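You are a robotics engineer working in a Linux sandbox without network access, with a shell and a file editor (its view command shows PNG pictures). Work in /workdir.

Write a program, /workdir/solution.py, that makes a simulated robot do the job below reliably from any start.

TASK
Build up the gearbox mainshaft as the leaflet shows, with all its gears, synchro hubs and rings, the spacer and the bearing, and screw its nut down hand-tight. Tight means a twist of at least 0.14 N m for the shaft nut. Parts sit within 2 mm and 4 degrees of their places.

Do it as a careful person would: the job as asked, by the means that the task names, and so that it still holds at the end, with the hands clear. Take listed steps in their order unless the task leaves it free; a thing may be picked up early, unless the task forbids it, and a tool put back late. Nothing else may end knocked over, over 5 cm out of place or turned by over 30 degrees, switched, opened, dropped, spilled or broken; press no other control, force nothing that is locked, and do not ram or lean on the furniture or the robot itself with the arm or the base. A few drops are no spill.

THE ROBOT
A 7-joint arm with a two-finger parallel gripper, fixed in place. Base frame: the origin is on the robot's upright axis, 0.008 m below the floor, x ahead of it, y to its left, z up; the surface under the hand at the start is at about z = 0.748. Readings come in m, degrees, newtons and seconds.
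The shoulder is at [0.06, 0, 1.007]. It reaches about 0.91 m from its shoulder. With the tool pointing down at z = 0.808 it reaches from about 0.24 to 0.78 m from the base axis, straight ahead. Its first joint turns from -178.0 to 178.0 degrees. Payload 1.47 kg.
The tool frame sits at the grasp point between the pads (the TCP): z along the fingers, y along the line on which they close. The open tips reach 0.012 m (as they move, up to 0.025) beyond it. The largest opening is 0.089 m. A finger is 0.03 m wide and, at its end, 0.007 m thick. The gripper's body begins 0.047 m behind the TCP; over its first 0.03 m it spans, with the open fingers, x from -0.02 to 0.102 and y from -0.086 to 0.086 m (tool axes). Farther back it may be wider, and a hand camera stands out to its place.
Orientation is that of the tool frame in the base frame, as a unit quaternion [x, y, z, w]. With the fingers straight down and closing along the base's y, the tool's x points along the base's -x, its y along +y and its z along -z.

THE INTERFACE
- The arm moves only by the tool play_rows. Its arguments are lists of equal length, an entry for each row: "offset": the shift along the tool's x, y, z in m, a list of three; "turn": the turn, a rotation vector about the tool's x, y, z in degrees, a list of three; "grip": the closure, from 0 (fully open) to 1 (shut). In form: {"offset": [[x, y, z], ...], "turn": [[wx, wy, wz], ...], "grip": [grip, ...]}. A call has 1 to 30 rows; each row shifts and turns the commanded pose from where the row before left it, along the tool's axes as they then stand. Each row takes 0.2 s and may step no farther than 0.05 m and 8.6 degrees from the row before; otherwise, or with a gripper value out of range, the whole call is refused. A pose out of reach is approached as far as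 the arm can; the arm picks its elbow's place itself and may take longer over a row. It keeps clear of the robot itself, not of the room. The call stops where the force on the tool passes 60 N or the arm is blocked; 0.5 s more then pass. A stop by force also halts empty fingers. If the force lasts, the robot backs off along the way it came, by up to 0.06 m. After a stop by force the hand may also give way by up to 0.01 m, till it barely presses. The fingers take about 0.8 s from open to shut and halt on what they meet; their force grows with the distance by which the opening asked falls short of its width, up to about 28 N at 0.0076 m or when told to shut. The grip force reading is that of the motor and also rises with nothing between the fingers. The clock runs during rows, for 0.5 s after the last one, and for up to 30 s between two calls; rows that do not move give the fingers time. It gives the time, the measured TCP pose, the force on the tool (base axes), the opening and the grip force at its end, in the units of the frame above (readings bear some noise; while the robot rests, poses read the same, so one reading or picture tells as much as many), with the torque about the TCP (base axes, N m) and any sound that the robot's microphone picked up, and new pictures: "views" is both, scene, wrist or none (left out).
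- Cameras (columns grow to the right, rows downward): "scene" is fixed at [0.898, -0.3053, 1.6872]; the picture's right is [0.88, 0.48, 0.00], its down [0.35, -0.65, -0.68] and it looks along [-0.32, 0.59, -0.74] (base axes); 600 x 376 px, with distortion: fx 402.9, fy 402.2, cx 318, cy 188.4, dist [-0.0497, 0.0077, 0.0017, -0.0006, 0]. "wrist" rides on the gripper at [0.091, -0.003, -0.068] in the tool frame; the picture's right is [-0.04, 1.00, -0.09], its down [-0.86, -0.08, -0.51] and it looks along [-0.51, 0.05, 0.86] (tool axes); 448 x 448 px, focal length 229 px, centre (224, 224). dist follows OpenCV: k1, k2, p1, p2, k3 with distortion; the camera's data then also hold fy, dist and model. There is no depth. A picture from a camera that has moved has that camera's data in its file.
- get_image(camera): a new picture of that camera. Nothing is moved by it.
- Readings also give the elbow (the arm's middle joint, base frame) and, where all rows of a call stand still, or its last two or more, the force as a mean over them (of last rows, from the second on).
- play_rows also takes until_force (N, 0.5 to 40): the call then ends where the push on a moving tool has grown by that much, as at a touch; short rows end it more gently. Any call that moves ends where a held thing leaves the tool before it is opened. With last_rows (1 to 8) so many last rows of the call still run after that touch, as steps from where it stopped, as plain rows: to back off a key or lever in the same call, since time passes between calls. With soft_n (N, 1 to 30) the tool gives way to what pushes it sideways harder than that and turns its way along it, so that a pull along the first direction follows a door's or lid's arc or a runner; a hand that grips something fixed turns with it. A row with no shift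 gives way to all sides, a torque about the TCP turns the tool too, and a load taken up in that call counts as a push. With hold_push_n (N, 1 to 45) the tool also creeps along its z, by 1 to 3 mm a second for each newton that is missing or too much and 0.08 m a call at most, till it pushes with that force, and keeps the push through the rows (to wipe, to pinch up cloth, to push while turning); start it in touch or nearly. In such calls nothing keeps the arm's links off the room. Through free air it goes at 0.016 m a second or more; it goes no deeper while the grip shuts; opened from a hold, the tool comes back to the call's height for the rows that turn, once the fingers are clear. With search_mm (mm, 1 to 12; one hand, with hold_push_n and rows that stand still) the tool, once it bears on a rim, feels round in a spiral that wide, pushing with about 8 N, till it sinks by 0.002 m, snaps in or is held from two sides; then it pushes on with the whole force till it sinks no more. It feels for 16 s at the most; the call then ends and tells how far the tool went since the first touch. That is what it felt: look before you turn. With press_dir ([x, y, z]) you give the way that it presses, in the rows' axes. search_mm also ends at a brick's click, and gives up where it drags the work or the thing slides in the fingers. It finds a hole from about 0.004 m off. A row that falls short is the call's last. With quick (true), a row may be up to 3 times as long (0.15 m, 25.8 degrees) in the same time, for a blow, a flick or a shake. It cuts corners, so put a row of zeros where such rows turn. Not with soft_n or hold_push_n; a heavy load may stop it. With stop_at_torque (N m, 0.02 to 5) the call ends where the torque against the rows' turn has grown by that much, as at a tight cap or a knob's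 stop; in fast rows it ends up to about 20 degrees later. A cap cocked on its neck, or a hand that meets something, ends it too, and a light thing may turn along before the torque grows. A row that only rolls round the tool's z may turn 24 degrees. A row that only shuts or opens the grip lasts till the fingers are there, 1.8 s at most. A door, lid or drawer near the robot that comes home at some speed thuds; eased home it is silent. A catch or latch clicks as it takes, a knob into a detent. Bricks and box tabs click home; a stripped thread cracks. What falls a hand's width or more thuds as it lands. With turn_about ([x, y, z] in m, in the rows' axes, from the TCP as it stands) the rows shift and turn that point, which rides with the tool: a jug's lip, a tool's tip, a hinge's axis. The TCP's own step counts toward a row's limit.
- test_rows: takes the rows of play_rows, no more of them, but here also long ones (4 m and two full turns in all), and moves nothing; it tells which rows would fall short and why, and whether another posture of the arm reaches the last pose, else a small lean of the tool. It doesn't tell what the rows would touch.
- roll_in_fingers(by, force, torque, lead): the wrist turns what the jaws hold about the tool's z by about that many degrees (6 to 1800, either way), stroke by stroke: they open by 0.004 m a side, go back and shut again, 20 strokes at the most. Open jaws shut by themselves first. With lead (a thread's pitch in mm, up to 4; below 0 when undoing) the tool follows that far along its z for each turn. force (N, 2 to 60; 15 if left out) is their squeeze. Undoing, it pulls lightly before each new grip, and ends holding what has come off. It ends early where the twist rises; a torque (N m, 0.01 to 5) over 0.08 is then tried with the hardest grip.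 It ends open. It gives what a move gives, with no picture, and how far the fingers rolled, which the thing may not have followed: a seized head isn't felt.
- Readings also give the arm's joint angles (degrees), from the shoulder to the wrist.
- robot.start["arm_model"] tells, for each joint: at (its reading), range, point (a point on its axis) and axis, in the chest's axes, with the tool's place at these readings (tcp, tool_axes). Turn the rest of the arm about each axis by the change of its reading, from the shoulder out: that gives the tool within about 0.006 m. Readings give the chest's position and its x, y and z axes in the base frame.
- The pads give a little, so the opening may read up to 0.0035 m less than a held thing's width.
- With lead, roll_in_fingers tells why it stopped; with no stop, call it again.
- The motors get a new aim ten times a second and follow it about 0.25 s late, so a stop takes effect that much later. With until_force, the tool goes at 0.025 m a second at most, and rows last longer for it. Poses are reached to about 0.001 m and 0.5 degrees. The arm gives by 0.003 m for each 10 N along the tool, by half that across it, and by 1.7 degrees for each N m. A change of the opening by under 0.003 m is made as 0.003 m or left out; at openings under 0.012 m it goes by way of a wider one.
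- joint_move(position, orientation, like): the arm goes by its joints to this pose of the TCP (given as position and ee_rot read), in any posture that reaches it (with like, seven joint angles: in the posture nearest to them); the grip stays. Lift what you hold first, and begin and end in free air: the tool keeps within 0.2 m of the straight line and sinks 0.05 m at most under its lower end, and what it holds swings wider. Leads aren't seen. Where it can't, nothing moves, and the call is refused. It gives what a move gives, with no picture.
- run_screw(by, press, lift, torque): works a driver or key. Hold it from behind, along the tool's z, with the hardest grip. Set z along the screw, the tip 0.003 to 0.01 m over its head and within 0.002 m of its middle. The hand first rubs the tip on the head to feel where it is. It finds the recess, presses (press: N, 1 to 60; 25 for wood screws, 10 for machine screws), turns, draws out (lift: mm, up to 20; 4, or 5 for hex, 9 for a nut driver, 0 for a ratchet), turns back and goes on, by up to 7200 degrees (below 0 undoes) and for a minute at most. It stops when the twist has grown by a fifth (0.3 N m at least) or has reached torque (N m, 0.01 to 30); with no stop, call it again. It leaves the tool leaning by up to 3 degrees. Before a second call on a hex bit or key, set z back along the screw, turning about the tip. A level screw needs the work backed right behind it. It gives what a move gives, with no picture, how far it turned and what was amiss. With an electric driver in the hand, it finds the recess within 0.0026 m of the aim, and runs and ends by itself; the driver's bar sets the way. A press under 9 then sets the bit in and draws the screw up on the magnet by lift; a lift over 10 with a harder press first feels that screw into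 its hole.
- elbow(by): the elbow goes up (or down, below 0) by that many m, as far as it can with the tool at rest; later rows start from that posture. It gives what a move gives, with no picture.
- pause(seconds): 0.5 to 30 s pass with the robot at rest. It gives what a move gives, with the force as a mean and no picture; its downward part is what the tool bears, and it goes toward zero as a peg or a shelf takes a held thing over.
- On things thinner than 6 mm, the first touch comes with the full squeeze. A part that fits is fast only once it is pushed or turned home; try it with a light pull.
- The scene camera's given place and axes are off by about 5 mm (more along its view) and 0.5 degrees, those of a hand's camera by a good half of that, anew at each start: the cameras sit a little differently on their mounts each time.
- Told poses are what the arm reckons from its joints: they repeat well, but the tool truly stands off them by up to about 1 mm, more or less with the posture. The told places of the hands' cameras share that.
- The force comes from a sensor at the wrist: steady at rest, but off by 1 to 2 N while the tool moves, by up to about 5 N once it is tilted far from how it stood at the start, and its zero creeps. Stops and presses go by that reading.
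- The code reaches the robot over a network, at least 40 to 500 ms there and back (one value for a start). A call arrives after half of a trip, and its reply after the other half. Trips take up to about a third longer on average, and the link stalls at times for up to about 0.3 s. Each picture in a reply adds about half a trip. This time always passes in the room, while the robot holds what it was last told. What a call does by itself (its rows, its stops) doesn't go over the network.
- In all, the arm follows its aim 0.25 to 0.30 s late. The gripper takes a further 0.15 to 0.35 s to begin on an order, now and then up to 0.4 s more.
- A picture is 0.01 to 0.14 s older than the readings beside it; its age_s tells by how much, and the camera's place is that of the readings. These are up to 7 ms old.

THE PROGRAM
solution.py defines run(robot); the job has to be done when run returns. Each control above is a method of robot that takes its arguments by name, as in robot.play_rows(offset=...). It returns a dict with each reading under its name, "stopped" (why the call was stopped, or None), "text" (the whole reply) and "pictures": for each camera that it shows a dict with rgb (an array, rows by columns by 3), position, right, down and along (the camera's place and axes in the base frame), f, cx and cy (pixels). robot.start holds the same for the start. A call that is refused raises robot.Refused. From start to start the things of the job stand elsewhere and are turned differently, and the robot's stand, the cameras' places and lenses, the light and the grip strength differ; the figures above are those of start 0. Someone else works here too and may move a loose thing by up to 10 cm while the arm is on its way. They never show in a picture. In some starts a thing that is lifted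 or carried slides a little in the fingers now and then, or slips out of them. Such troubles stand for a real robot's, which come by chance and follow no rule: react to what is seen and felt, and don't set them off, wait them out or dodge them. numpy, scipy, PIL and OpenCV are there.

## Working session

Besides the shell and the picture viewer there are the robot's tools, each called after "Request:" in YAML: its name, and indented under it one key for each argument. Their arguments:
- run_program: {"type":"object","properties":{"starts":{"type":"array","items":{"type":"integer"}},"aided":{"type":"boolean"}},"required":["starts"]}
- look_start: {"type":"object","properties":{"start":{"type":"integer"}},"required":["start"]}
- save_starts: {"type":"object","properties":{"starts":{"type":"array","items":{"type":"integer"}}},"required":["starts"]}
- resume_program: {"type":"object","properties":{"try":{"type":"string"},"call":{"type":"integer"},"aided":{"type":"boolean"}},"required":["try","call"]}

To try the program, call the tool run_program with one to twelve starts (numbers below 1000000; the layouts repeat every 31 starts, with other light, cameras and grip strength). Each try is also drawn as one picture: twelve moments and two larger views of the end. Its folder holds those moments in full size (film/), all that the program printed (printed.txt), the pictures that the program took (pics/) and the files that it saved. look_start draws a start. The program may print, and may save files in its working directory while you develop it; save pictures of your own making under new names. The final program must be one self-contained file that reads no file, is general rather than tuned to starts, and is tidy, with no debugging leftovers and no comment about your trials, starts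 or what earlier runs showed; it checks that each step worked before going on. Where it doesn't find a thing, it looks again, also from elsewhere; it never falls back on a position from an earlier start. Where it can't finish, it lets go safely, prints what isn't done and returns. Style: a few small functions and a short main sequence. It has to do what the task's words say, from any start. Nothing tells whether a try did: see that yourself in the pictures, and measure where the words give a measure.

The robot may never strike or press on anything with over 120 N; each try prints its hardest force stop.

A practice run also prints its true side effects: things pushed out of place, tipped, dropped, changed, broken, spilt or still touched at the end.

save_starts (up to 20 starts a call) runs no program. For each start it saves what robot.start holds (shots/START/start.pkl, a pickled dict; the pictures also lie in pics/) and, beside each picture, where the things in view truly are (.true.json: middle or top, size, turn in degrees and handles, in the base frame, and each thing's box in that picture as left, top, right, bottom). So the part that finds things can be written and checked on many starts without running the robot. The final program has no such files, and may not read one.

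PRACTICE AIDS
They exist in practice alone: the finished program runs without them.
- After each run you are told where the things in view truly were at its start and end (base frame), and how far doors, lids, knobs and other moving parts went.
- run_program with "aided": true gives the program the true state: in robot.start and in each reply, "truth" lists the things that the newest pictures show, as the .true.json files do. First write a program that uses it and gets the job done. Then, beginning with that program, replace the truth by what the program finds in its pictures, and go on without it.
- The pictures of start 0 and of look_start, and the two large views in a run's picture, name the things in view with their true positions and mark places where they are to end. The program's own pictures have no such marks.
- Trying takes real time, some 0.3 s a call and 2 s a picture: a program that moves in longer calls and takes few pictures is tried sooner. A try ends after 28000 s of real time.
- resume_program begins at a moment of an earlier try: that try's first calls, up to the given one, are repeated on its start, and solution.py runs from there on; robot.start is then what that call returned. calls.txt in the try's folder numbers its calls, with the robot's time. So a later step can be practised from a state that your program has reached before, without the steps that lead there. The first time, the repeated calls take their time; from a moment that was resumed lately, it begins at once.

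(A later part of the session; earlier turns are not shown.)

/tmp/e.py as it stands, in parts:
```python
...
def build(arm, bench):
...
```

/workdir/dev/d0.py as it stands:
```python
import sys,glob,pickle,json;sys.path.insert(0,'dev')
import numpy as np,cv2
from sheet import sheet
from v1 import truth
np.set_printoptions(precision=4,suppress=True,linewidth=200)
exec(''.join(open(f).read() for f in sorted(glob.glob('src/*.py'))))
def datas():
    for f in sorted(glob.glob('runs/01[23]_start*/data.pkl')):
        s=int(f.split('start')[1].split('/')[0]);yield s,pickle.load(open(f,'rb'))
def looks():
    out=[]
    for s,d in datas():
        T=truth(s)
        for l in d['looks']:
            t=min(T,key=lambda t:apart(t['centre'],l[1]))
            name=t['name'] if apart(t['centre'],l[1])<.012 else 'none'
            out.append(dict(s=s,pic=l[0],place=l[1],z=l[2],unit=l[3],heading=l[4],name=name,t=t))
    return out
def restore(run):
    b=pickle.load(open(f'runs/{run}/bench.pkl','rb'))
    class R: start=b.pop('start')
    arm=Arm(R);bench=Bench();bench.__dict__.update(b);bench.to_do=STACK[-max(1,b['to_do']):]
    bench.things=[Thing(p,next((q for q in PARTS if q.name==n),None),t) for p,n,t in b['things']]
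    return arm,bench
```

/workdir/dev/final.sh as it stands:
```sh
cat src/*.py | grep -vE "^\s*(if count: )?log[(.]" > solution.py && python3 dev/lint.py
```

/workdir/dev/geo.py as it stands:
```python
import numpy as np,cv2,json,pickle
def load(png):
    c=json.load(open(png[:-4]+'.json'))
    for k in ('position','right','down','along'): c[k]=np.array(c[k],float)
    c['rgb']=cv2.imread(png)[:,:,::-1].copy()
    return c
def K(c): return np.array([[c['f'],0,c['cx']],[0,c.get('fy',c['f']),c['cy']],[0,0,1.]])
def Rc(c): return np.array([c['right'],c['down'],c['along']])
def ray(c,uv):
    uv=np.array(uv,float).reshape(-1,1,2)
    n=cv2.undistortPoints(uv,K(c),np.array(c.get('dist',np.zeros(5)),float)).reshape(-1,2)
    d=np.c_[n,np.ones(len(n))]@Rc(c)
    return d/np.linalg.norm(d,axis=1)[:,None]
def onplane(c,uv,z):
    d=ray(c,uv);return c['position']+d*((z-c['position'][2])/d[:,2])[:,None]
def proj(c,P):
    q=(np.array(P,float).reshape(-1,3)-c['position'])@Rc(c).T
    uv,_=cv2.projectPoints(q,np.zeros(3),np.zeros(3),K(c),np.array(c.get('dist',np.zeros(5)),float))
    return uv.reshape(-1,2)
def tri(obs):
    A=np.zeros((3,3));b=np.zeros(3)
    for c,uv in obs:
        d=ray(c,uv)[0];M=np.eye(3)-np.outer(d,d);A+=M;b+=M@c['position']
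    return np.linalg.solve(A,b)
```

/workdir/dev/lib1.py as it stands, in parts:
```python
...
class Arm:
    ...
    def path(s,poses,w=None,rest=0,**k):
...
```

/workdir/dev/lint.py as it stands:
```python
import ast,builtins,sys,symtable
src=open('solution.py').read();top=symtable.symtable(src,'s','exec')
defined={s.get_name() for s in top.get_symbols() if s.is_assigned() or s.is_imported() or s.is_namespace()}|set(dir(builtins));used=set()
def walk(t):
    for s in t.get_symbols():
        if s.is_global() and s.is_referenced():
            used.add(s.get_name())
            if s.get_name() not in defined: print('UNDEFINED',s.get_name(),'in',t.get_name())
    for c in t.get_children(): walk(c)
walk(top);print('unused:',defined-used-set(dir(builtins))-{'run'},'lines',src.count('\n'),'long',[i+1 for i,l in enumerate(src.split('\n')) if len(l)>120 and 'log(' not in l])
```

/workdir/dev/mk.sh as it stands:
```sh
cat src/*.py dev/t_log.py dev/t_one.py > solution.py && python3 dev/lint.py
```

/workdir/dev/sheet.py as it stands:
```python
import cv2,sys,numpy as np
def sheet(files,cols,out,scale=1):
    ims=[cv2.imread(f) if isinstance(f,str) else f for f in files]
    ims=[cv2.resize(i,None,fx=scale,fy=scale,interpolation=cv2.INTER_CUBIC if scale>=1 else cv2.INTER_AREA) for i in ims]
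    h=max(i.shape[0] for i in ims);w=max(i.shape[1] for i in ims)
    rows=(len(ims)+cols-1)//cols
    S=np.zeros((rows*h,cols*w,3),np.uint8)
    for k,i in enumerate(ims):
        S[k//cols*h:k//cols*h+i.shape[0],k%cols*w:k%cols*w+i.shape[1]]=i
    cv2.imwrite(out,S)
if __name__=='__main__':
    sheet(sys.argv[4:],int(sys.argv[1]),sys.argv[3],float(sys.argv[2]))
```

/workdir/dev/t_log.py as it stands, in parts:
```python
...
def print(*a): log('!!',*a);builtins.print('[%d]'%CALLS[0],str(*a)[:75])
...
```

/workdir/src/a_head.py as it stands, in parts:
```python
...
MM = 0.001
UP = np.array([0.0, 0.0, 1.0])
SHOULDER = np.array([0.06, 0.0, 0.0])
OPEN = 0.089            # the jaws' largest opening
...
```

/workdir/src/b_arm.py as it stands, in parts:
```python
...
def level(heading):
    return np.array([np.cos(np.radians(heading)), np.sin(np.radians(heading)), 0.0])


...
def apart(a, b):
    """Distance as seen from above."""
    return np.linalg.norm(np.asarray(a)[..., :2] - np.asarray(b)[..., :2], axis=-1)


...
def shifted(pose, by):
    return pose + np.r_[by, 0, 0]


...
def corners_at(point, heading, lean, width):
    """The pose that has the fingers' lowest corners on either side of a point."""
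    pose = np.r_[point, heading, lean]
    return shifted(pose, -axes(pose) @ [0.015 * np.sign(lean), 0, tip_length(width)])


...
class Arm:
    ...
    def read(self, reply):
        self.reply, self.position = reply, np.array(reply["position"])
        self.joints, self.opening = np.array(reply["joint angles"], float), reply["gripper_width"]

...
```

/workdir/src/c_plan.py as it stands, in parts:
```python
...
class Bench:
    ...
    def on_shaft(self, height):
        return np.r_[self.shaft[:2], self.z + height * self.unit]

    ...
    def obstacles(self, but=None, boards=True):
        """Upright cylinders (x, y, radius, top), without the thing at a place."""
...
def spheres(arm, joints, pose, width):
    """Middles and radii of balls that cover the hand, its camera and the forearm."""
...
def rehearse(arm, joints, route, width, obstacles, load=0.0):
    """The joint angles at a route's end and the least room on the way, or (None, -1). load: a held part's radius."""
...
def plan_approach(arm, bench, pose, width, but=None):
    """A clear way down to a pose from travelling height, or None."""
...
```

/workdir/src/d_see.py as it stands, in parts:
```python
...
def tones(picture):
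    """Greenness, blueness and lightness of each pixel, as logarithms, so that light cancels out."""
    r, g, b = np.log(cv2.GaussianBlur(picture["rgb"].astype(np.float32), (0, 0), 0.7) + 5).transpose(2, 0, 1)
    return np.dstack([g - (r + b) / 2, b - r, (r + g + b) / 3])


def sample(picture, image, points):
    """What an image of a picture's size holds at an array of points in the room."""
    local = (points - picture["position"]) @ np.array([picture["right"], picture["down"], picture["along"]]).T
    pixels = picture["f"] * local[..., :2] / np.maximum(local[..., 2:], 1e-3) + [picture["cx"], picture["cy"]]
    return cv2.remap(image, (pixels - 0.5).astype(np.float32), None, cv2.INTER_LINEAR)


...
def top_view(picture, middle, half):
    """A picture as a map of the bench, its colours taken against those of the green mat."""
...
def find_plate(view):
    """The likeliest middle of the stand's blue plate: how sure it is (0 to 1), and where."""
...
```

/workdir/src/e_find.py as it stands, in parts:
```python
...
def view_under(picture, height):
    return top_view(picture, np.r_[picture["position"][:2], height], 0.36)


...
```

Request:
run_program:
  starts: [145,146,147,148,149,150,151,152,153,154,125,127]

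```text
start 145: the program ran to its end; ended at 1170 s after 505 calls; force stops 0; side effects: none; picture: runs/025_start145/film.png
truly, at the start (base frame, m): red ringed gear middle [0.581, 0.228, 0.761], turned 76.0 degrees; synchro ring middle [0.412, 0.546, 0.753], turned -139.0 degrees; black synchro hub middle [0.418, 0.343, 0.759], turned -141.0 degrees; synchro ring middle [0.474, 0.22, 0.753], turned 116.0 degrees; yellow ringed gear middle [0.317, 0.469, 0.766], turned -25.0 degrees; spacer collar middle [0.248, 0.558, 0.753], turned 6.0 degrees; green ringed gear middle [0.389, 0.674, 0.761], turned -56.0 degrees; synchro ring middle [0.641, 0.427, 0.753], turned -26.0 degrees; silver synchro hub middle [0.86, 0.017, 0.759], turned -56.0 degrees; synchro ring middle [0.727, -0.066, 0.753], turned 109.0 degrees; blue ringed gear middle [0.68, 0.125, 0.761], turned 125.0 degrees; ball bearing middle [0.547, 0.123, 0.755], turned -92.0 degrees; shaft nut middle [0.458, 0.487, 0.755], turned 94.0 degrees
truly, at the end (base frame, m): red ringed gear middle [0.552, 0.347, 0.8], turned 63.0 degrees; yellow ringed gear middle [0.552, 0.347, 0.857], turned -95.0 degrees; green ringed gear middle [0.552, 0.347, 0.9], turned -69.0 degrees; silver synchro hub middle [0.552, 0.348, 0.925], turned -57.0 degrees; synchro ring middle [0.553, 0.348, 0.938], turned 141.0 degrees; blue ringed gear middle [0.552, 0.347, 0.95], turned 141.0 degrees; ball bearing middle [0.552, 0.348, 0.972], turned -133.0 degrees; shaft nut middle [0.552, 0.347, 0.988], turned 112.0 degrees
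[505] The mainshaft is built up and its nut is tight.

start 146: the program ran to its end; ended at 2167 s after 1089 calls; force stops 0; side effects: none; picture: runs/025_start146/film.png
truly, at the start (base frame, m): red ringed gear middle [0.373, 0.508, 0.743], turned -91.0 degrees; synchro ring middle [0.327, 0.275, 0.735], turned 134.0 degrees; black synchro hub middle [0.737, 0.147, 0.741], turned 43.0 degrees; synchro ring middle [0.232, 0.375, 0.735], turned -142.0 degrees; yellow ringed gear middle [0.253, 0.491, 0.747], turned 90.0 degrees; spacer collar middle [0.637, 0.037, 0.735], turned 69.0 degrees; green ringed gear middle [0.368, 0.365, 0.742], turned -96.0 degrees; synchro ring middle [0.411, 0.193, 0.735], turned -169.0 degrees; silver synchro hub middle [0.565, 0.199, 0.741], turned 157.0 degrees; synchro ring middle [0.775, -0.028, 0.735], turned -17.0 degrees; blue ringed gear middle [0.877, 0.07, 0.742], turned -78.0 degrees; ball bearing middle [0.248, 0.584, 0.737], turned 141.0 degrees; shaft nut middle [0.503, 0.128, 0.737], turned 65.0 degrees
truly, at the end (base frame, m): 
[145] red gear: stopped in row 11: the held thing left the tool; the commanded po
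[285] red gear: it is not to be seen
[425] red gear: it is not to be seen
[558] red gear: it is not to be seen
[687] red gear: it is not to be seen
[820] red gear: it is not to be seen
[950] red gear: it is not to be seen
[1088] red gear: it is not to be seen
[1088] Giving up: the red gear did not get to its seat
[1089] Not done: red gear, synchro ring, black hub, synchro ring, yellow gear, spa

start 147: the program ran to its end; ended at 1614 s after 675 calls; force stops 0; side effects: none; picture: runs/025_start147/film.png
truly, at the start (base frame, m): red ringed gear middle [0.545, 0.35, 0.745], turned 69.0 degrees; synchro ring middle [0.315, 0.537, 0.736], turned -120.0 degrees; black synchro hub middle [0.255, 0.401, 0.743], turned 87.0 degrees; synchro ring middle [0.485, 0.423, 0.736], turned 127.0 degrees; yellow ringed gear middle [0.576, 0.053, 0.749], turned -174.0 degrees; spacer collar middle [0.482, 0.148, 0.736], turned -7.0 degrees; green ringed gear middle [0.269, 0.273, 0.744], turned -157.0 degrees; synchro ring middle [0.745, -0.035, 0.736], turned -47.0 degrees; silver synchro hub middle [0.371, 0.141, 0.743], turned 160.0 degrees; synchro ring middle [0.592, 0.237, 0.736], turned -47.0 degrees; blue ringed gear middle [0.352, 0.373, 0.744], turned -137.0 degrees; ball bearing middle [0.335, 0.619, 0.738], turned -74.0 degrees; shaft nut middle [0.39, 0.491, 0.738], turned 17.0 degrees
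truly, at the end (base frame, m): red ringed gear middle [0.432, 0.289, 0.783], turned 45.0 degrees; synchro ring middle [0.432, 0.289, 0.795], turned -135.0 degrees; black synchro hub middle [0.432, 0.289, 0.809], turned 128.0 degrees; yellow ringed gear middle [0.432, 0.289, 0.839], turned -97.0 degrees; green ringed gear middle [0.432, 0.289, 0.882], turned -89.0 degrees; synchro ring middle [0.432, 0.289, 0.92], turned -22.0 degrees; silver synchro hub middle [0.432, 0.289, 0.907], turned 68.0 degrees; blue ringed gear middle [0.432, 0.289, 0.933], turned -64.0 degrees; ball bearing middle [0.432, 0.289, 0.954], turned -113.0 degrees; shaft nut middle [0.432, 0.289, 0.97], turned 126.0 degrees
[169] synchro ring: the jaws missed the synchro ring
[439] silver hub: stopped in row 11: the held thing left the tool; the commanded 
[556] blue gear: stopped in row 5: the held thing left the tool; the commanded po
[675] The mainshaft is built up and its nut is tight.

start 148: the program ran to its end; ended at 1126 s after 477 calls; force stops 0; side effects: none; picture: runs/025_start148/film.png
truly, at the start (base frame, m): red ringed gear middle [0.798, -0.087, 0.763], turned -157.0 degrees; synchro ring middle [0.321, 0.284, 0.755], turned 128.0 degrees; black synchro hub middle [0.136, 0.554, 0.761], turned 148.0 degrees; synchro ring middle [0.569, 0.343, 0.755], turned 7.0 degrees; yellow ringed gear middle [0.426, 0.513, 0.768], turned -5.0 degrees; spacer collar middle [0.563, 0.051, 0.755], turned 10.0 degrees; green ringed gear middle [0.648, 0.278, 0.763], turned 103.0 degrees; synchro ring middle [0.304, 0.379, 0.755], turned -60.0 degrees; silver synchro hub middle [0.227, 0.598, 0.761], turned 128.0 degrees; synchro ring middle [0.684, 0.185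, 0.755], turned -136.0 degrees; blue ringed gear middle [0.393, 0.218, 0.763], turned -43.0 degrees; ball bearing middle [0.602, 0.124, 0.757], turned -28.0 degrees; shaft nut middle [0.623, -0.019, 0.757], turned 162.0 degrees
truly, at the end (base frame, m): red ringed gear middle [0.53, 0.233, 0.802], turned -103.0 degrees; yellow ringed gear middle [0.529, 0.233, 0.858], turned -42.0 degrees; green ringed gear middle [0.53, 0.233, 0.9], turned 144.0 degrees; silver synchro hub middle [0.53, 0.233, 0.925], turned 69.0 degrees; synchro ring middle [0.53, 0.234, 0.938], turned -129.0 degrees; blue ringed gear middle [0.53, 0.234, 0.95], turned 19.0 degrees; ball bearing middle [0.53, 0.234, 0.971], turned -27.0 degrees; shaft nut middle [0.529, 0.233, 0.988], turned -9.0 degrees
[477] The mainshaft is built up and its nut is tight.

start 149: the program ran to its end; ended at 1121 s after 462 calls; force stops 0; side effects: none; picture: runs/025_start149/film.png
truly, at the start (base frame, m): red ringed gear middle [0.36, 0.363, 0.76], turned 115.0 degrees; synchro ring middle [0.458, 0.11, 0.753], turned 171.0 degrees; black synchro hub middle [0.555, 0.006, 0.758], turned -111.0 degrees; synchro ring middle [0.296, 0.457, 0.753], turned 7.0 degrees; yellow ringed gear middle [0.348, 0.589, 0.764], turned 18.0 degrees; spacer collar middle [0.422, 0.439, 0.753], turned -100.0 degrees; green ringed gear middle [0.671, 0.248, 0.759], turned -29.0 degrees; synchro ring middle [0.585, 0.082, 0.753], turned 58.0 degrees; silver synchro hub middle [0.755, -0.119, 0.758], turned 54.0 degrees; synchro ring middle [0.73, -0.024, 0.753], turned -14.0 degrees; blue ringed gear middle [0.73, 0.126, 0.759], turned -62.0 degrees; ball bearing middle [0.897, 0.012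, 0.754], turned 13.0 degrees; shaft nut middle [0.404, 0.275, 0.754], turned -108.0 degrees
truly, at the end (base frame, m): red ringed gear middle [0.524, 0.28, 0.793], turned 167.0 degrees; yellow ringed gear middle [0.524, 0.28, 0.841], turned -12.0 degrees; green ringed gear middle [0.524, 0.281, 0.878], turned -12.0 degrees; silver synchro hub middle [0.524, 0.28, 0.9], turned 126.0 degrees; blue ringed gear middle [0.524, 0.28, 0.921], turned -27.0 degrees; ball bearing middle [0.524, 0.28, 0.939], turned 7.0 degrees; shaft nut middle [0.524, 0.28, 0.953], turned 137.0 degrees
[462] The mainshaft is built up and its nut is tight.

start 150: the program ran to its end; ended at 1224 s after 523 calls; force stops 0; side effects: none; picture: runs/025_start150/film.png
truly, at the start (base frame, m): red ringed gear middle [0.417, 0.571, 0.762], turned -71.0 degrees; synchro ring middle [0.257, 0.264, 0.754], turned -101.0 degrees; black synchro hub middle [0.381, -0.11, 0.76], turned 110.0 degrees; synchro ring middle [0.539, 0.327, 0.754], turned 24.0 degrees; yellow ringed gear middle [0.474, -0.09, 0.766], turned -99.0 degrees; spacer collar middle [0.329, 0.133, 0.754], turned -151.0 degrees; green ringed gear middle [0.555, 0.214, 0.761], turned -97.0 degrees; synchro ring middle [0.372, 0.025, 0.754], turned 67.0 degrees; silver synchro hub middle [0.265, 0.556, 0.76], turned 179.0 degrees; synchro ring middle [0.448, -0.01, 0.754], turned -134.0 degrees; blue ringed gear middle [0.561, 0.066, 0.761], turned -120.0 degrees; ball bearing middle [0.405, 0.459, 0.756], turned -66.0 degrees; shaft nut middle [0.294, 0.453, 0.756], turned 158.0 degrees
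truly, at the end (base frame, m): red ringed gear middle [0.379, 0.293, 0.798], turned -73.0 degrees; yellow ringed gear middle [0.379, 0.293, 0.85], turned -136.0 degrees; green ringed gear middle [0.379, 0.293, 0.889], turned -24.0 degrees; silver synchro hub middle [0.379, 0.292, 0.913], turned 160.0 degrees; synchro ring middle [0.38, 0.292, 0.925], turned 156.0 degrees; blue ringed gear middle [0.38, 0.292, 0.937], turned -134.0 degrees; ball bearing middle [0.38, 0.293, 0.956], turned -48.0 degrees; shaft nut middle [0.379, 0.293, 0.971], turned -36.0 degrees
[487] press_bearing: the bearing does not go home
[523] The mainshaft is built up and its nut is tight.

start 151: the program ran to its end; ended at 1510 s after 598 calls; force stops 0; side effects: none; picture: runs/025_start151/film.png
truly, at the start (base frame, m): red ringed gear middle [0.465, 0.502, 0.757], turned 22.0 degrees; synchro ring middle [0.349, 0.343, 0.749], turned -172.0 degrees; black synchro hub middle [0.448, 0.093, 0.755], turned 159.0 degrees; synchro ring middle [0.393, 0.179, 0.749], turned 71.0 degrees; yellow ringed gear middle [0.711, -0.093, 0.761], turned -41.0 degrees; spacer collar middle [0.671, 0.046, 0.749], turned -177.0 degrees; green ringed gear middle [0.691, 0.265, 0.757], turned -92.0 degrees; synchro ring middle [0.323, 0.46, 0.749], turned 99.0 degrees; silver synchro hub middle [0.797, 0.07, 0.755], turned 142.0 degrees; synchro ring middle [0.615, -0.198, 0.749], turned -11.0 degrees; blue ringed gear middle [0.437, 0.37, 0.757], turned -128.0 degrees; ball bearing middle [0.372, 0.583, 0.751], turned 15.0 degrees; shaft nut middle [0.548, 0.412, 0.751], turned -102.0 degrees
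truly, at the end (base frame, m): red ringed gear middle [0.556, 0.202, 0.794], turned -28.0 degrees; yellow ringed gear middle [0.556, 0.202, 0.847], turned -28.0 degrees; green ringed gear middle [0.556, 0.201, 0.887], turned -83.0 degrees; silver synchro hub middle [0.555, 0.201, 0.911], turned -177.0 degrees; synchro ring middle [0.555, 0.201, 0.924], turned 6.0 degrees; blue ringed gear middle [0.555, 0.201, 0.935], turned -105.0 degrees; ball bearing middle [0.556, 0.201, 0.955], turned 1.0 degrees; shaft nut middle [0.555, 0.201, 0.971], turned 40.0 degrees
[157] red gear: stopped in row 2: the held thing left the tool; the commanded pos
[325] synchro ring: stopped in row 4: the held thing left the tool; the commanded
[489] ball bearing: stopped in row 16: the held thing left the tool; the commande
[598] The mainshaft is built up and its nut is tight.

start 152: the program ran to its end; ended at 1187 s after 476 calls; force stops 0; side effects: none; picture: runs/025_start152/film.png
truly, at the start (base frame, m): red ringed gear middle [0.243, 0.374, 0.75], turned -150.0 degrees; synchro ring middle [0.349, 0.343, 0.742], turned 147.0 degrees; black synchro hub middle [0.485, 0.532, 0.748], turned -92.0 degrees; synchro ring middle [0.399, 0.565, 0.742], turned 38.0 degrees; yellow ringed gear middle [0.064, 0.522, 0.754], turned 41.0 degrees; spacer collar middle [0.209, 0.575, 0.742], turned 112.0 degrees; green ringed gear middle [0.688, 0.131, 0.749], turned -152.0 degrees; synchro ring middle [0.274, 0.455, 0.742], turned -175.0 degrees; silver synchro hub middle [0.565, 0.218, 0.748], turned 59.0 degrees; synchro ring middle [0.507, 0.315, 0.742], turned 58.0 degrees; blue ringed gear middle [0.137, 0.797, 0.749], turned 129.0 degrees; ball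 bearing middle [0.615, 0.29, 0.744], turned -46.0 degrees; shaft nut middle [0.746, 0.331, 0.744], turned 113.0 degrees
truly, at the end (base frame, m): red ringed gear middle [0.396, 0.43, 0.786], turned 80.0 degrees; yellow ringed gear middle [0.396, 0.43, 0.84], turned 45.0 degrees; green ringed gear middle [0.396, 0.431, 0.88], turned -109.0 degrees; silver synchro hub middle [0.396, 0.43, 0.904], turned 86.0 degrees; synchro ring middle [0.396, 0.431, 0.916], turned 30.0 degrees; blue ringed gear middle [0.396, 0.43, 0.928], turned 67.0 degrees; ball bearing middle [0.397, 0.431, 0.948], turned -35.0 degrees; shaft nut middle [0.396, 0.43, 0.963], turned -164.0 degrees
[476] The mainshaft is built up and its nut is tight.

start 153: the program ran to its end; ended at 1449 s after 646 calls; force stops 0; side effects: none; picture: runs/025_start153/film.png
truly, at the start (base frame, m): red ringed gear middle [0.222, 0.451, 0.76], turned 139.0 degrees; synchro ring middle [0.475, 0.467, 0.751], turned 63.0 degrees; black synchro hub middle [0.559, -0.027, 0.758], turned 139.0 degrees; synchro ring middle [0.504, 0.382, 0.751], turned 134.0 degrees; yellow ringed gear middle [0.443, 0.131, 0.764], turned -9.0 degrees; spacer collar middle [0.68, 0.145, 0.751], turned -93.0 degrees; green ringed gear middle [0.323, 0.716, 0.759], turned 92.0 degrees; synchro ring middle [0.148, 0.703, 0.751], turned -58.0 degrees; silver synchro hub middle [0.335, 0.302, 0.758], turned 14.0 degrees; synchro ring middle [0.607, 0.231, 0.751], turned -75.0 degrees; blue ringed gear middle [0.45, 0.25, 0.759], turned -95.0 degrees; ball bearing middle [0.534, 0.297, 0.754], turned -99.0 degrees; shaft nut middle [0.212, 0.584, 0.754], turned 1.0 degrees
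truly, at the end (base frame, m): red ringed gear middle [0.4, 0.368, 0.798], turned 51.0 degrees; synchro ring middle [0.4, 0.368, 0.835], turned 86.0 degrees; black synchro hub middle [0.4, 0.368, 0.823], turned -120.0 degrees; synchro ring middle [0.4, 0.368, 0.905], turned 104.0 degrees; yellow ringed gear middle [0.399, 0.368, 0.852], turned 138.0 degrees; green ringed gear middle [0.4, 0.369, 0.894], turned 54.0 degrees; synchro ring middle [0.4, 0.368, 0.809], turned -99.0 degrees; silver synchro hub middle [0.4, 0.368, 0.918], turned 61.0 degrees; synchro ring middle [0.4, 0.368, 0.931], turned -79.0 degrees; blue ringed gear middle [0.4, 0.368, 0.943], turned -147.0 degrees; ball bearing middle [0.4, 0.368, 0.964], turned -122.0 degrees; shaft nut middle [0.4, 0.368, 0.979], turned -64.0 degrees
[143] silver hub: the fingers met something over the silver hub
[209] black hub: the jaws missed the black hub
[443] silver hub: the hand cannot get at the silver hub
[456] silver hub: the hand cannot get at the silver hub
[470] silver hub: the hand cannot get at the silver hub
[646] The mainshaft is built up and its nut is tight.

start 154: the program ran to its end; ended at 1153 s after 473 calls; force stops 0; side effects: none; picture: runs/025_start154/film.png
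truly, at the start (base frame, m): red ringed gear middle [0.436, 0.28, 0.761], turned 109.0 degrees; synchro ring middle [0.448, 0.112, 0.753], turned 128.0 degrees; black synchro hub middle [0.791, 0.148, 0.759], turned 36.0 degrees; synchro ring middle [0.241, 0.276, 0.753], turned 177.0 degrees; yellow ringed gear middle [0.578, 0.014, 0.766], turned -28.0 degrees; spacer collar middle [0.521, 0.085, 0.753], turned -94.0 degrees; green ringed gear middle [0.717, -0.101, 0.761], turned -49.0 degrees; synchro ring middle [0.846, -0.082, 0.753], turned -34.0 degrees; silver synchro hub middle [0.266, 0.382, 0.759], turned 154.0 degrees; synchro ring middle [0.648, 0.296, 0.753], turned 136.0 degrees; blue ringed gear middle [0.35, 0.5, 0.761], turned 167.0 degrees; ball bearing middle [0.841, -0.199, 0.755], turned 92.0 degrees; shaft nut middle [0.765, 0.012, 0.755], turned -83.0 degrees
truly, at the end (base frame, m): red ringed gear middle [0.588, 0.187, 0.799], turned 167.0 degrees; yellow ringed gear middle [0.588, 0.187, 0.852], turned -51.0 degrees; green ringed gear middle [0.588, 0.186, 0.893], turned -17.0 degrees; synchro ring middle [0.589, 0.187, 0.93], turned 9.0 degrees; silver synchro hub middle [0.588, 0.186, 0.917], turned -158.0 degrees; blue ringed gear middle [0.588, 0.186, 0.941], turned 154.0 degrees; ball bearing middle [0.588, 0.187, 0.962], turned 155.0 degrees; shaft nut middle [0.588, 0.187, 0.977], turned 174.0 degrees
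[472] The mainshaft is built up and its nut is tight.

start 125: the program ran to its end; ended at 1191 s after 502 calls; force stops 0; side effects: none; picture: runs/025_start125/film.png
truly, at the start (base frame, m): red ringed gear middle [0.762, 0.071, 0.757], turned -171.0 degrees; synchro ring middle [0.285, 0.745, 0.749], turned -115.0 degrees; black synchro hub middle [0.243, 0.56, 0.755], turned 45.0 degrees; synchro ring middle [0.022, 0.626, 0.749], turned 9.0 degrees; yellow ringed gear middle [0.367, 0.231, 0.761], turned -37.0 degrees; spacer collar middle [0.346, 0.343, 0.749], turned -108.0 degrees; green ringed gear middle [0.252, 0.412, 0.756], turned 129.0 degrees; synchro ring middle [0.522, 0.175, 0.749], turned -89.0 degrees; silver synchro hub middle [0.396, 0.568, 0.755], turned -48.0 degrees; synchro ring middle [0.658, 0.19, 0.749], turned 134.0 degrees; blue ringed gear middle [0.636, -0.02, 0.756], turned 127.0 degrees; ball bearing middle [0.456, 0.097, 0.751], turned 57.0 degrees; shaft nut middle [0.6, 0.263, 0.751], turned 25.0 degrees
truly, at the end (base frame, m): red ringed gear middle [0.437, 0.353, 0.792], turned -146.0 degrees; yellow ringed gear middle [0.437, 0.353, 0.842], turned -81.0 degrees; green ringed gear middle [0.437, 0.353, 0.88], turned -166.0 degrees; silver synchro hub middle [0.438, 0.353, 0.903], turned -50.0 degrees; synchro ring middle [0.438, 0.353, 0.914], turned 156.0 degrees; blue ringed gear middle [0.437, 0.353, 0.925], turned -164.0 degrees; ball bearing middle [0.437, 0.353, 0.944], turned -33.0 degrees; shaft nut middle [0.437, 0.353, 0.959], turned 171.0 degrees
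[502] The mainshaft is built up and its nut is tight.

start 127: the program ran to its end; ended at 1456 s after 659 calls; force stops 0; side effects: none; picture: runs/025_start127/film.png
truly, at the start (base frame, m): red ringed gear middle [0.816, 0.094, 0.753], turned -14.0 degrees; synchro ring middle [0.332, 0.334, 0.745], turned 48.0 degrees; black synchro hub middle [0.47, 0.168, 0.751], turned -6.0 degrees; synchro ring middle [0.804, -0.146, 0.745], turned 66.0 degrees; yellow ringed gear middle [0.656, 0.012, 0.757], turned 111.0 degrees; spacer collar middle [0.42, 0.371, 0.745], turned -145.0 degrees; green ringed gear middle [0.3, 0.535, 0.752], turned 166.0 degrees; synchro ring middle [0.509, 0.012, 0.745], turned -130.0 degrees; silver synchro hub middle [0.417, 0.287, 0.751], turned -163.0 degrees; synchro ring middle [0.7, -0.102, 0.745], turned -162.0 degrees; blue ringed gear middle [0.232, 0.665, 0.752], turned -93.0 degrees; ball bearing middle [0.419, 0.5, 0.747], turned 51.0 degrees; shaft nut middle [0.554, 0.105, 0.747], turned -122.0 degrees
truly, at the end (base frame, m): red ringed gear middle [0.546, 0.262, 0.79], turned 27.0 degrees; synchro ring middle [0.546, 0.262, 0.919], turned 88.0 degrees; yellow ringed gear middle [0.546, 0.262, 0.843], turned 163.0 degrees; green ringed gear middle [0.546, 0.262, 0.883], turned 151.0 degrees; silver synchro hub middle [0.546, 0.262, 0.907], turned -112.0 degrees; blue ringed gear middle [0.546, 0.262, 0.931], turned -80.0 degrees; ball bearing middle [0.546, 0.262, 0.951], turned 39.0 degrees; shaft nut middle [0.546, 0.262, 0.966], turned 40.0 degrees
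[227] synchro ring: stopped in row 18: the held thing left the tool; the commande
[299] yellow gear: stopped in row 4: the held thing left the tool; the commanded 
[473] synchro ring: stopped in row 4: the held thing left the tool; the commanded
[546] blue gear: stopped in row 14: the held thing left the tool; the commanded p
[659] The mainshaft is built up and its nut is tight.
```

```bash
cd /workdir && head -8 runs/025_start146/log.txt | cut -c1-150; echo; tail -22 runs/025_start150/log.txt | cut -c1-130; echo; head -14 runs/025_start151/log.txt | cut -c1-150; echo; grep -B3 -A1 '!!' runs/025_start153/log.txt | cut -c1-130; grep -B3 'missed' runs/025_start147/log.txt; grep -h -B1 -A1 "STOP stopped in row 1[0-9]" runs/025_start*/log.txt | cut -c1-150 | grep -v '!!'; ls runs/025_start146/pics | sed -n 50,90p | tr '\n' ' '
```

```text
[139] pick red gear r 0.60 aside -105 lean 42 room 32 corner 0.0 False
[143]   width 42.4
[144]   route [0.258 0.258 0.174 0.   ]
[145] STOP stopped in row 11: the held thing left the tool; the commanded pose is now the measured one [0.487 0.357 1.016]
[145] SOUND thud
[145] !! red gear: stopped in row 11: the held thing left the tool; the commanded pose is now the measured one
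[154]   top off by -8.0
[285] !! red gear: it is not to be seen

[470]   top off by 11.0
[475]   width 46.7
[476]   stop 0.6 heading 162.5 shift 0 w 46.7 [0.1 0.6 0.6]
[480]   top off by 9.5
[485]   pressed 5.7 0.0152
[486] STOP stopped in row 2: the held thing left the tool; the commanded pose is now the measured one [0.381 0.293 0.994]
[486]   pressed 5.1 0.0225
[487]   pressed 5.2 0.0173
[487] !! press_bearing: the bearing does not go home
[492]   pressed 4.6 0.0205
[493]   pressed -0.1 0.024
[505] pick shaft nut r 0.51 aside 9 lean 0 room 66 corner 0.0 True
[509]   width 27.2
[510]   route [0.182 0.182 0.11  0.   ]
[514]   stop -2.9 heading 42.5 shift 0 w 27.2 [0.4 0.3 0.6]
[515]   rolled 720.0 223.7 None
[516]   rolled 720.0 220.4 None
[517] STOP the twist at the wrist rose to the torque asked for [0.379 0.292 0.992]
[517]   rolled 522.0 218.3 the twist at the wrist rose to the torque asked for
[522]   top off by -0.0
[523] !! The mainshaft is built up and its nut is tight.
[523] 0.749421639419557 0.0010007704560710286 [0.38  0.293 0.749] (-0.0011536227234359053-0.005165113445191892j)

[132] pick red gear r 0.65 aside -116 lean 42 room 19 corner 0.0 False
[134]   width 43.9
[135]   route [0.314 0.314 0.263 0.   ]
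[140]   stop 4.8 heading -97.9 shift 0 w 42.3 [ 0.7 -0.6 -4.1]
[142]   stop 4.9 heading -97.9 shift 1 w 42.3 [ 0.1  1.6 -3.6]
[144]   stop 5.0 heading -97.9 shift -1 w 42.3 [ 0.  -1.5 -4.6]
[146]   stop 4.8 heading -97.9 shift 2 w 42.3 [ 2.3  2.1 -4.1]
[148]   stop 5.2 heading -97.9 shift -2 w 42.3 [-0.4 -2.1 -4.8]
[150]   stop 5.2 heading -97.9 shift 3 w 42.3 [ 1.8  2.2 -5.5]
[152]   stop 5.5 heading -97.9 shift -3 w 42.3 [-0.6 -2.7 -4.5]
[154]   stop 5.3 heading -97.9 shift 4 w 42.0 [ 0.2 -0.4 -4.7]
[156]   stop 5.4 heading -97.9 shift -4 w 42.0 [-0.6 -0.9 -5.1]
[157] STOP stopped in row 2: the held thing left the tool; the commanded pose is now the measured one [0.554 0.189 0.839]
[157] !! red gear: stopped in row 2: the held thing left the tool; the commanded pose is now the measured one

[133] POCKET silver hub
[143] pick silver hub r 0.41 aside 37 lean 10 room 6 corner 5.1 True
[143] !! silver hub: the fingers met something over the silver hub
[154] pick red gear r 0.48 aside -54 lean 42 room 13 corner 0.0 False
--
[194]   top off by 0.3
[204] pick black hub r 0.50 aside -62 lean 43 room 18 corner 0.0 False
[208]   width 0.0
[209] !! black hub: the jaws missed the black hub
[219]   top off by -4.3
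--
[428]   route [0.106 0.106 0.106 0.   ]
[434]   stop 0.6 heading -72.7 shift 0 w 55.1 [-1.4 -0.2  0.3]
[438]   top off by -0.1
[443] !! silver hub: the hand cannot get at the silver hub
[451]   top off by -8.9
[456] !! silver hub: the hand cannot get at the silver hub
[465]   top off by -8.4
[470] !! silver hub: the hand cannot get at the silver hub
[479]   top off by -8.1
--
[640] STOP the twist at the wrist rose to the torque asked for [0.4   0.368 1.002]
[640]   rolled 387.0 220.9 the twist at the wrist rose to the torque asked for
[645]   top off by 0.2
[646] !! The mainshaft is built up and its nut is tight.
[646] 0.7464472366302123 0.0010499039454418477 [0.4   0.368 0.746] (-0.0024476248743337823-0.00460515387195159j)
[154]   top off by -0.0
[166] pick synchro ring r 0.59 aside 96 lean 42 room 15 corner 0.3 False
[168]   width 0.0
[169] !! synchro ring: the jaws missed the synchro ring
[226]   route [0.25  0.25  0.127 0.   ]
[227] STOP stopped in row 18: the held thing left the tool; the commanded pose is now the measured one [0.52  0.213 1.018]
[227] SOUND thud
--
[545]   route [0.512 0.512 0.144 0.   ]
[546] STOP stopped in row 14: the held thing left the tool; the commanded pose is now the measured one [0.435 0.35  0.954]
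--
[144]   route [0.258 0.258 0.174 0.   ]
[145] STOP stopped in row 11: the held thing left the tool; the commanded pose is now the measured one [0.487 0.357 1.016]
[145] SOUND thud
--
[438]   route [0.158 0.158 0.108 0.   ]
[439] STOP stopped in row 11: the held thing left the tool; the commanded pose is now the measured one [0.416 0.165 0.812]
--
[488]   route [0.421 0.421 0.11  0.   ]
[489] STOP stopped in row 16: the held thing left the tool; the commanded pose is now the measured one [0.538 0.222 1.024]
[489] SOUND thud
1035_wrist.png 1038_wrist.json 1038_wrist.png 1040_wrist.json 1040_wrist.png 1042_wrist.json 1042_wrist.png 1044_wrist.json 1044_wrist.png 1046_wrist.json 1046_wrist.png 1048_wrist.json 1048_wrist.png 1050_wrist.json 1050_wrist.png 1052_wrist.json 1052_wrist.png 1054_wrist.json 1054_wrist.png 1058_wrist.json 1058_wrist.png 1063_wrist.json 1063_wrist.png 1066_wrist.json 1066_wrist.png 1068_wrist.json 1068_wrist.png 1070_wrist.json 1070_wrist.png 1072_wrist.json 1072_wrist.png 1074_wrist.json 1074_wrist.png 1078_wrist.json 1078_wrist.png 1083_wrist.json 1083_wrist.png 1088_wrist.json 1088_wrist.png 108_wrist.json 108_wrist.png 
```

View /workdir/runs/025_start146/film.png

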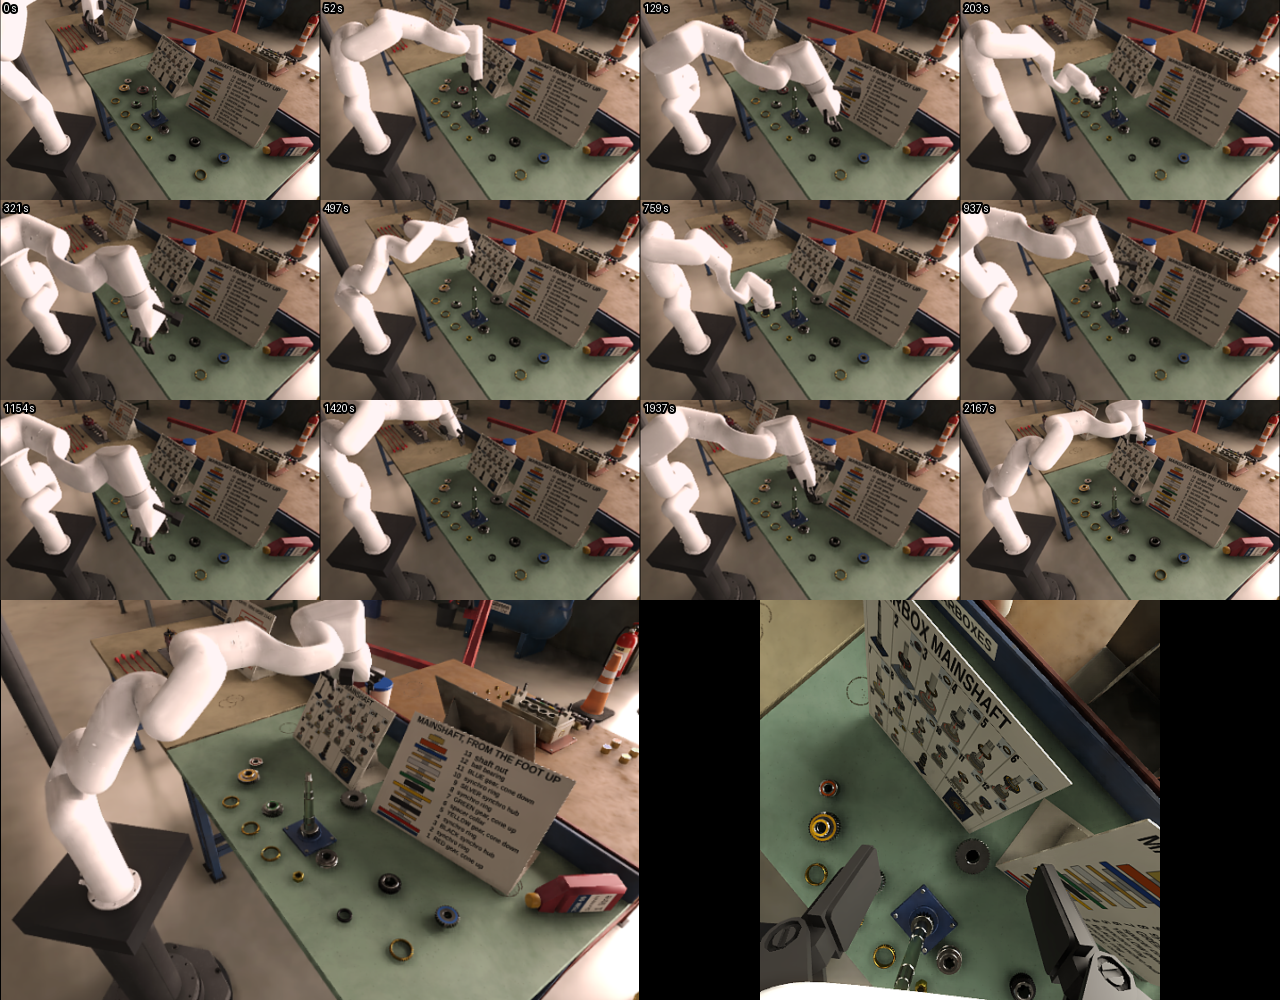

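```bash
cd /workdir
cat > /tmp/a.py <<'EOF'
exec(open('dev/d0.py').read())
from geo import load
import os
def pics(run): return [f for f in sorted(glob.glob(f'runs/{run}/pics/*_wrist.png'),key=lambda f:int(os.path.basename(f).split('_')[0]))]
for run in sorted(glob.glob('runs/025_*'))[:8]:
    run=run[5:];arm,b=restore(run);o=[]
    for f in pics(run)[1:9]:
        v=view_under(load(f),b.z+.008);s,m=find_plate(v)
        if s>.6:
            blue=v.seen&(cv2.GaussianBlur(v.tones[...,1],(0,0),1.5)>.2)&(apart(v.points,m)<.095)
            r=cv2.minAreaRect(v.points[ndimage.binary_opening(blue,iterations=3)][:,:2].astype(np.float32));o.append('%.0fx%.0f@%.0f'%(r[1][0]/b.unit,r[1][1]/b.unit,r[2]%90))
    print(run,o)
out=[]
for run,ns in (('023_start17',(383,464)),('023_start18',(435,463)),('023_start19',(658,)),('023_start20',(466,)),('023_start16',(458,)),('025_start146',(162,))):
    arm,b=restore(run);P=pics(run);num=lambda f:int(os.path.basename(f).split('_')[0])
    for n in ns:
        f=min((f for f in P if load(f)['position'][2]>b.z+.4),key=lambda f:abs(num(f)-n-1));p=load(f);v=top_view(p,b.on_shaft(0),.25)
        im=sample(p,p['rgb'],v.points)[...,::-1].copy()
        blue=v.seen&(cv2.GaussianBlur(v.tones[...,1],(0,0),1.5)>.2)
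        m=np.dstack([blue*255,v.mat*120,(v.seen&~v.mat&~blue)*255]).astype(np.uint8);out+=[im,m]
sheet(out,6,'dev/s2.png',1)
EOF
python3 /tmp/a.py
```

```text
025_start125 ['116x138@42', '117x138@42', '116x138@42', '117x137@42', '117x138@42']
025_start127 ['114x136@37', '117x136@37', '115x136@36', '116x135@36', '115x136@37']
025_start145 ['113x135@34', '113x135@33', '114x135@33', '113x135@34', '113x135@33']
025_start146 ['111x134@45', '112x134@45', '112x135@45', '112x134@45', '111x134@45']
025_start147 ['116x155@37', '115x135@38', '114x135@38', '115x134@37', '115x176@39']
025_start148 ['113x135@40', '115x133@41', '114x135@39', '113x133@40', '114x134@42']
025_start149 ['111x133@36', '113x134@35', '112x135@35', '114x134@36', '111x133@36']
025_start150 ['109x127@6', '111x129@8', '108x131@8', '109x128@9', '106x127@11']
```

View /workdir/dev/s2.png

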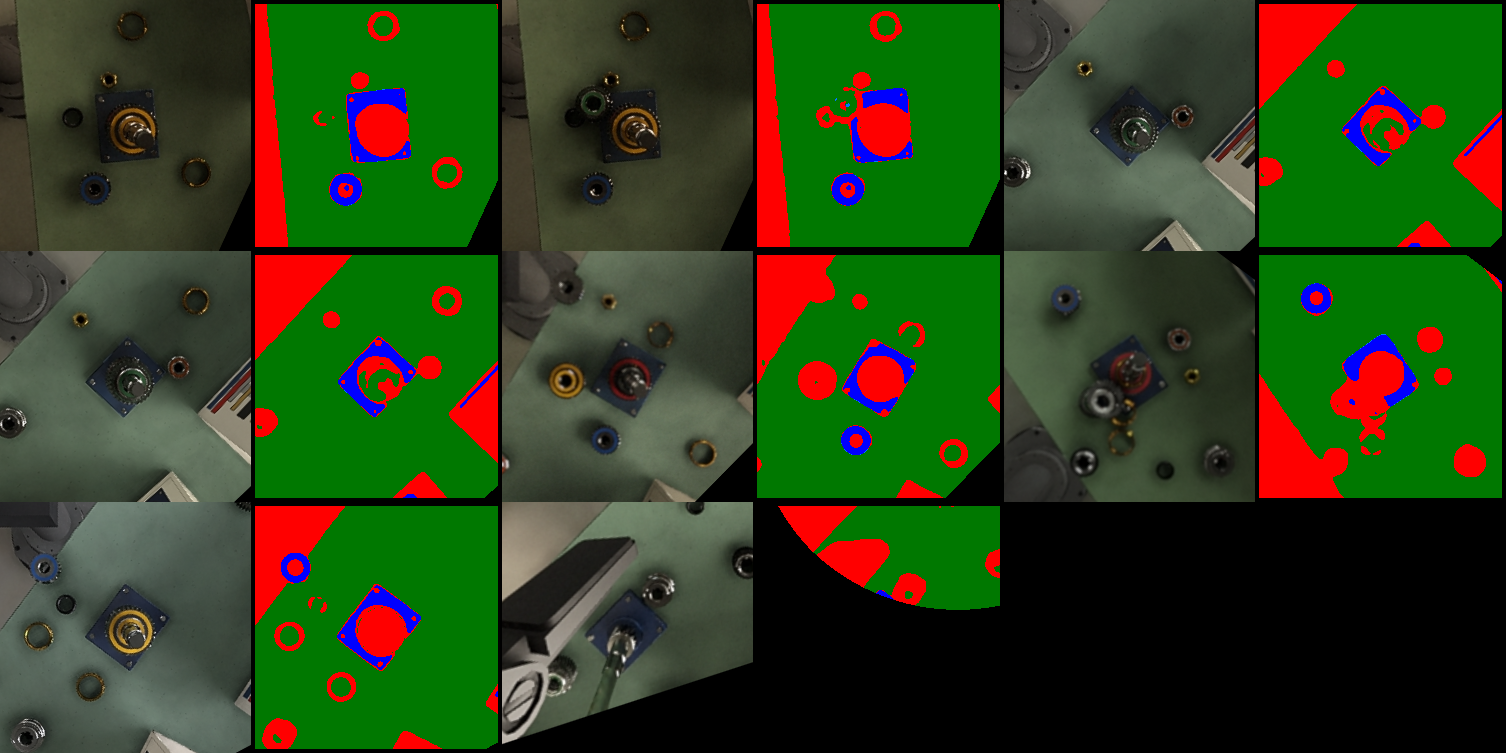

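```bash
cd /workdir && cat > /tmp/a.py <<'EOF'
exec(open('dev/d0.py').read())
arm,b=restore('025_start146');b.things=[];b.fence=b.fence[:0];b.shaft=np.array([-1,-1,b.z])
for r in (.35,.4,.45,.5,.55,.6,.65,.7):
    o=[]
    for aside in (0,30,45,60,75,90,105,120,135,150):
        place=SHOULDER+r*level(0)+b.z*UP
        a=plan_approach(arm,b,corners_at(place,aside,40,.07),.07)
        if not a: o.append('    -    ');continue
        over=np.r_[place+.11*UP,aside,40];tipped=np.r_[over[:4],-75];low=np.r_[place+.03*UP,aside,-75];back=-.07*level(aside)
        j,room=rehearse(arm,a.last_joints,[a.route[2],over,tipped,low,shifted(low,back)],OPEN,b.obstacles())
        if j is None: o.append('    x    ');continue
        j2,_=rehearse(arm,j,[shifted(low,back),shifted(low,back+.33*UP)],OPEN,b.obstacles())
        m,rad=spheres(arm,j,shifted(low,back),OPEN)
        o.append('%3.0f,%3.0f%s%d'%(j[3],j[5],'+' if j2 is not None else '!',(m[:,2]-rad-b.z).min()/MM))
    print(r,*o)
EOF
python3 /tmp/a.py
```

```text
0.35     x         x         x         x         x         x         x         -         -         -    
0.4     x         x         x         x     121, 94+3 105, 99+3  88,107+3  70,116+3  45,129+3     -    
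0.45     x         x         x     129, 80+3 114, 85+3  96, 93+3  76,104+3  47,119+3     x         x    
0.5     x         x     135, 66+3 122, 70+3 105, 77+3  86, 89+3  58,105+3     x         x         x    
0.55     -         x     127, 46+3 114, 57+3  96, 70+3  72, 87+3     x         x         x         x    
0.6     -         -         -     106, 45+3  85, 67+3  51, 91+3     x         x         x         x    
0.65     -         -         -         -      70, 68+3     x         x         x         x         x    
0.7     -         -         -         -         -         x         x         x         x         x    
```

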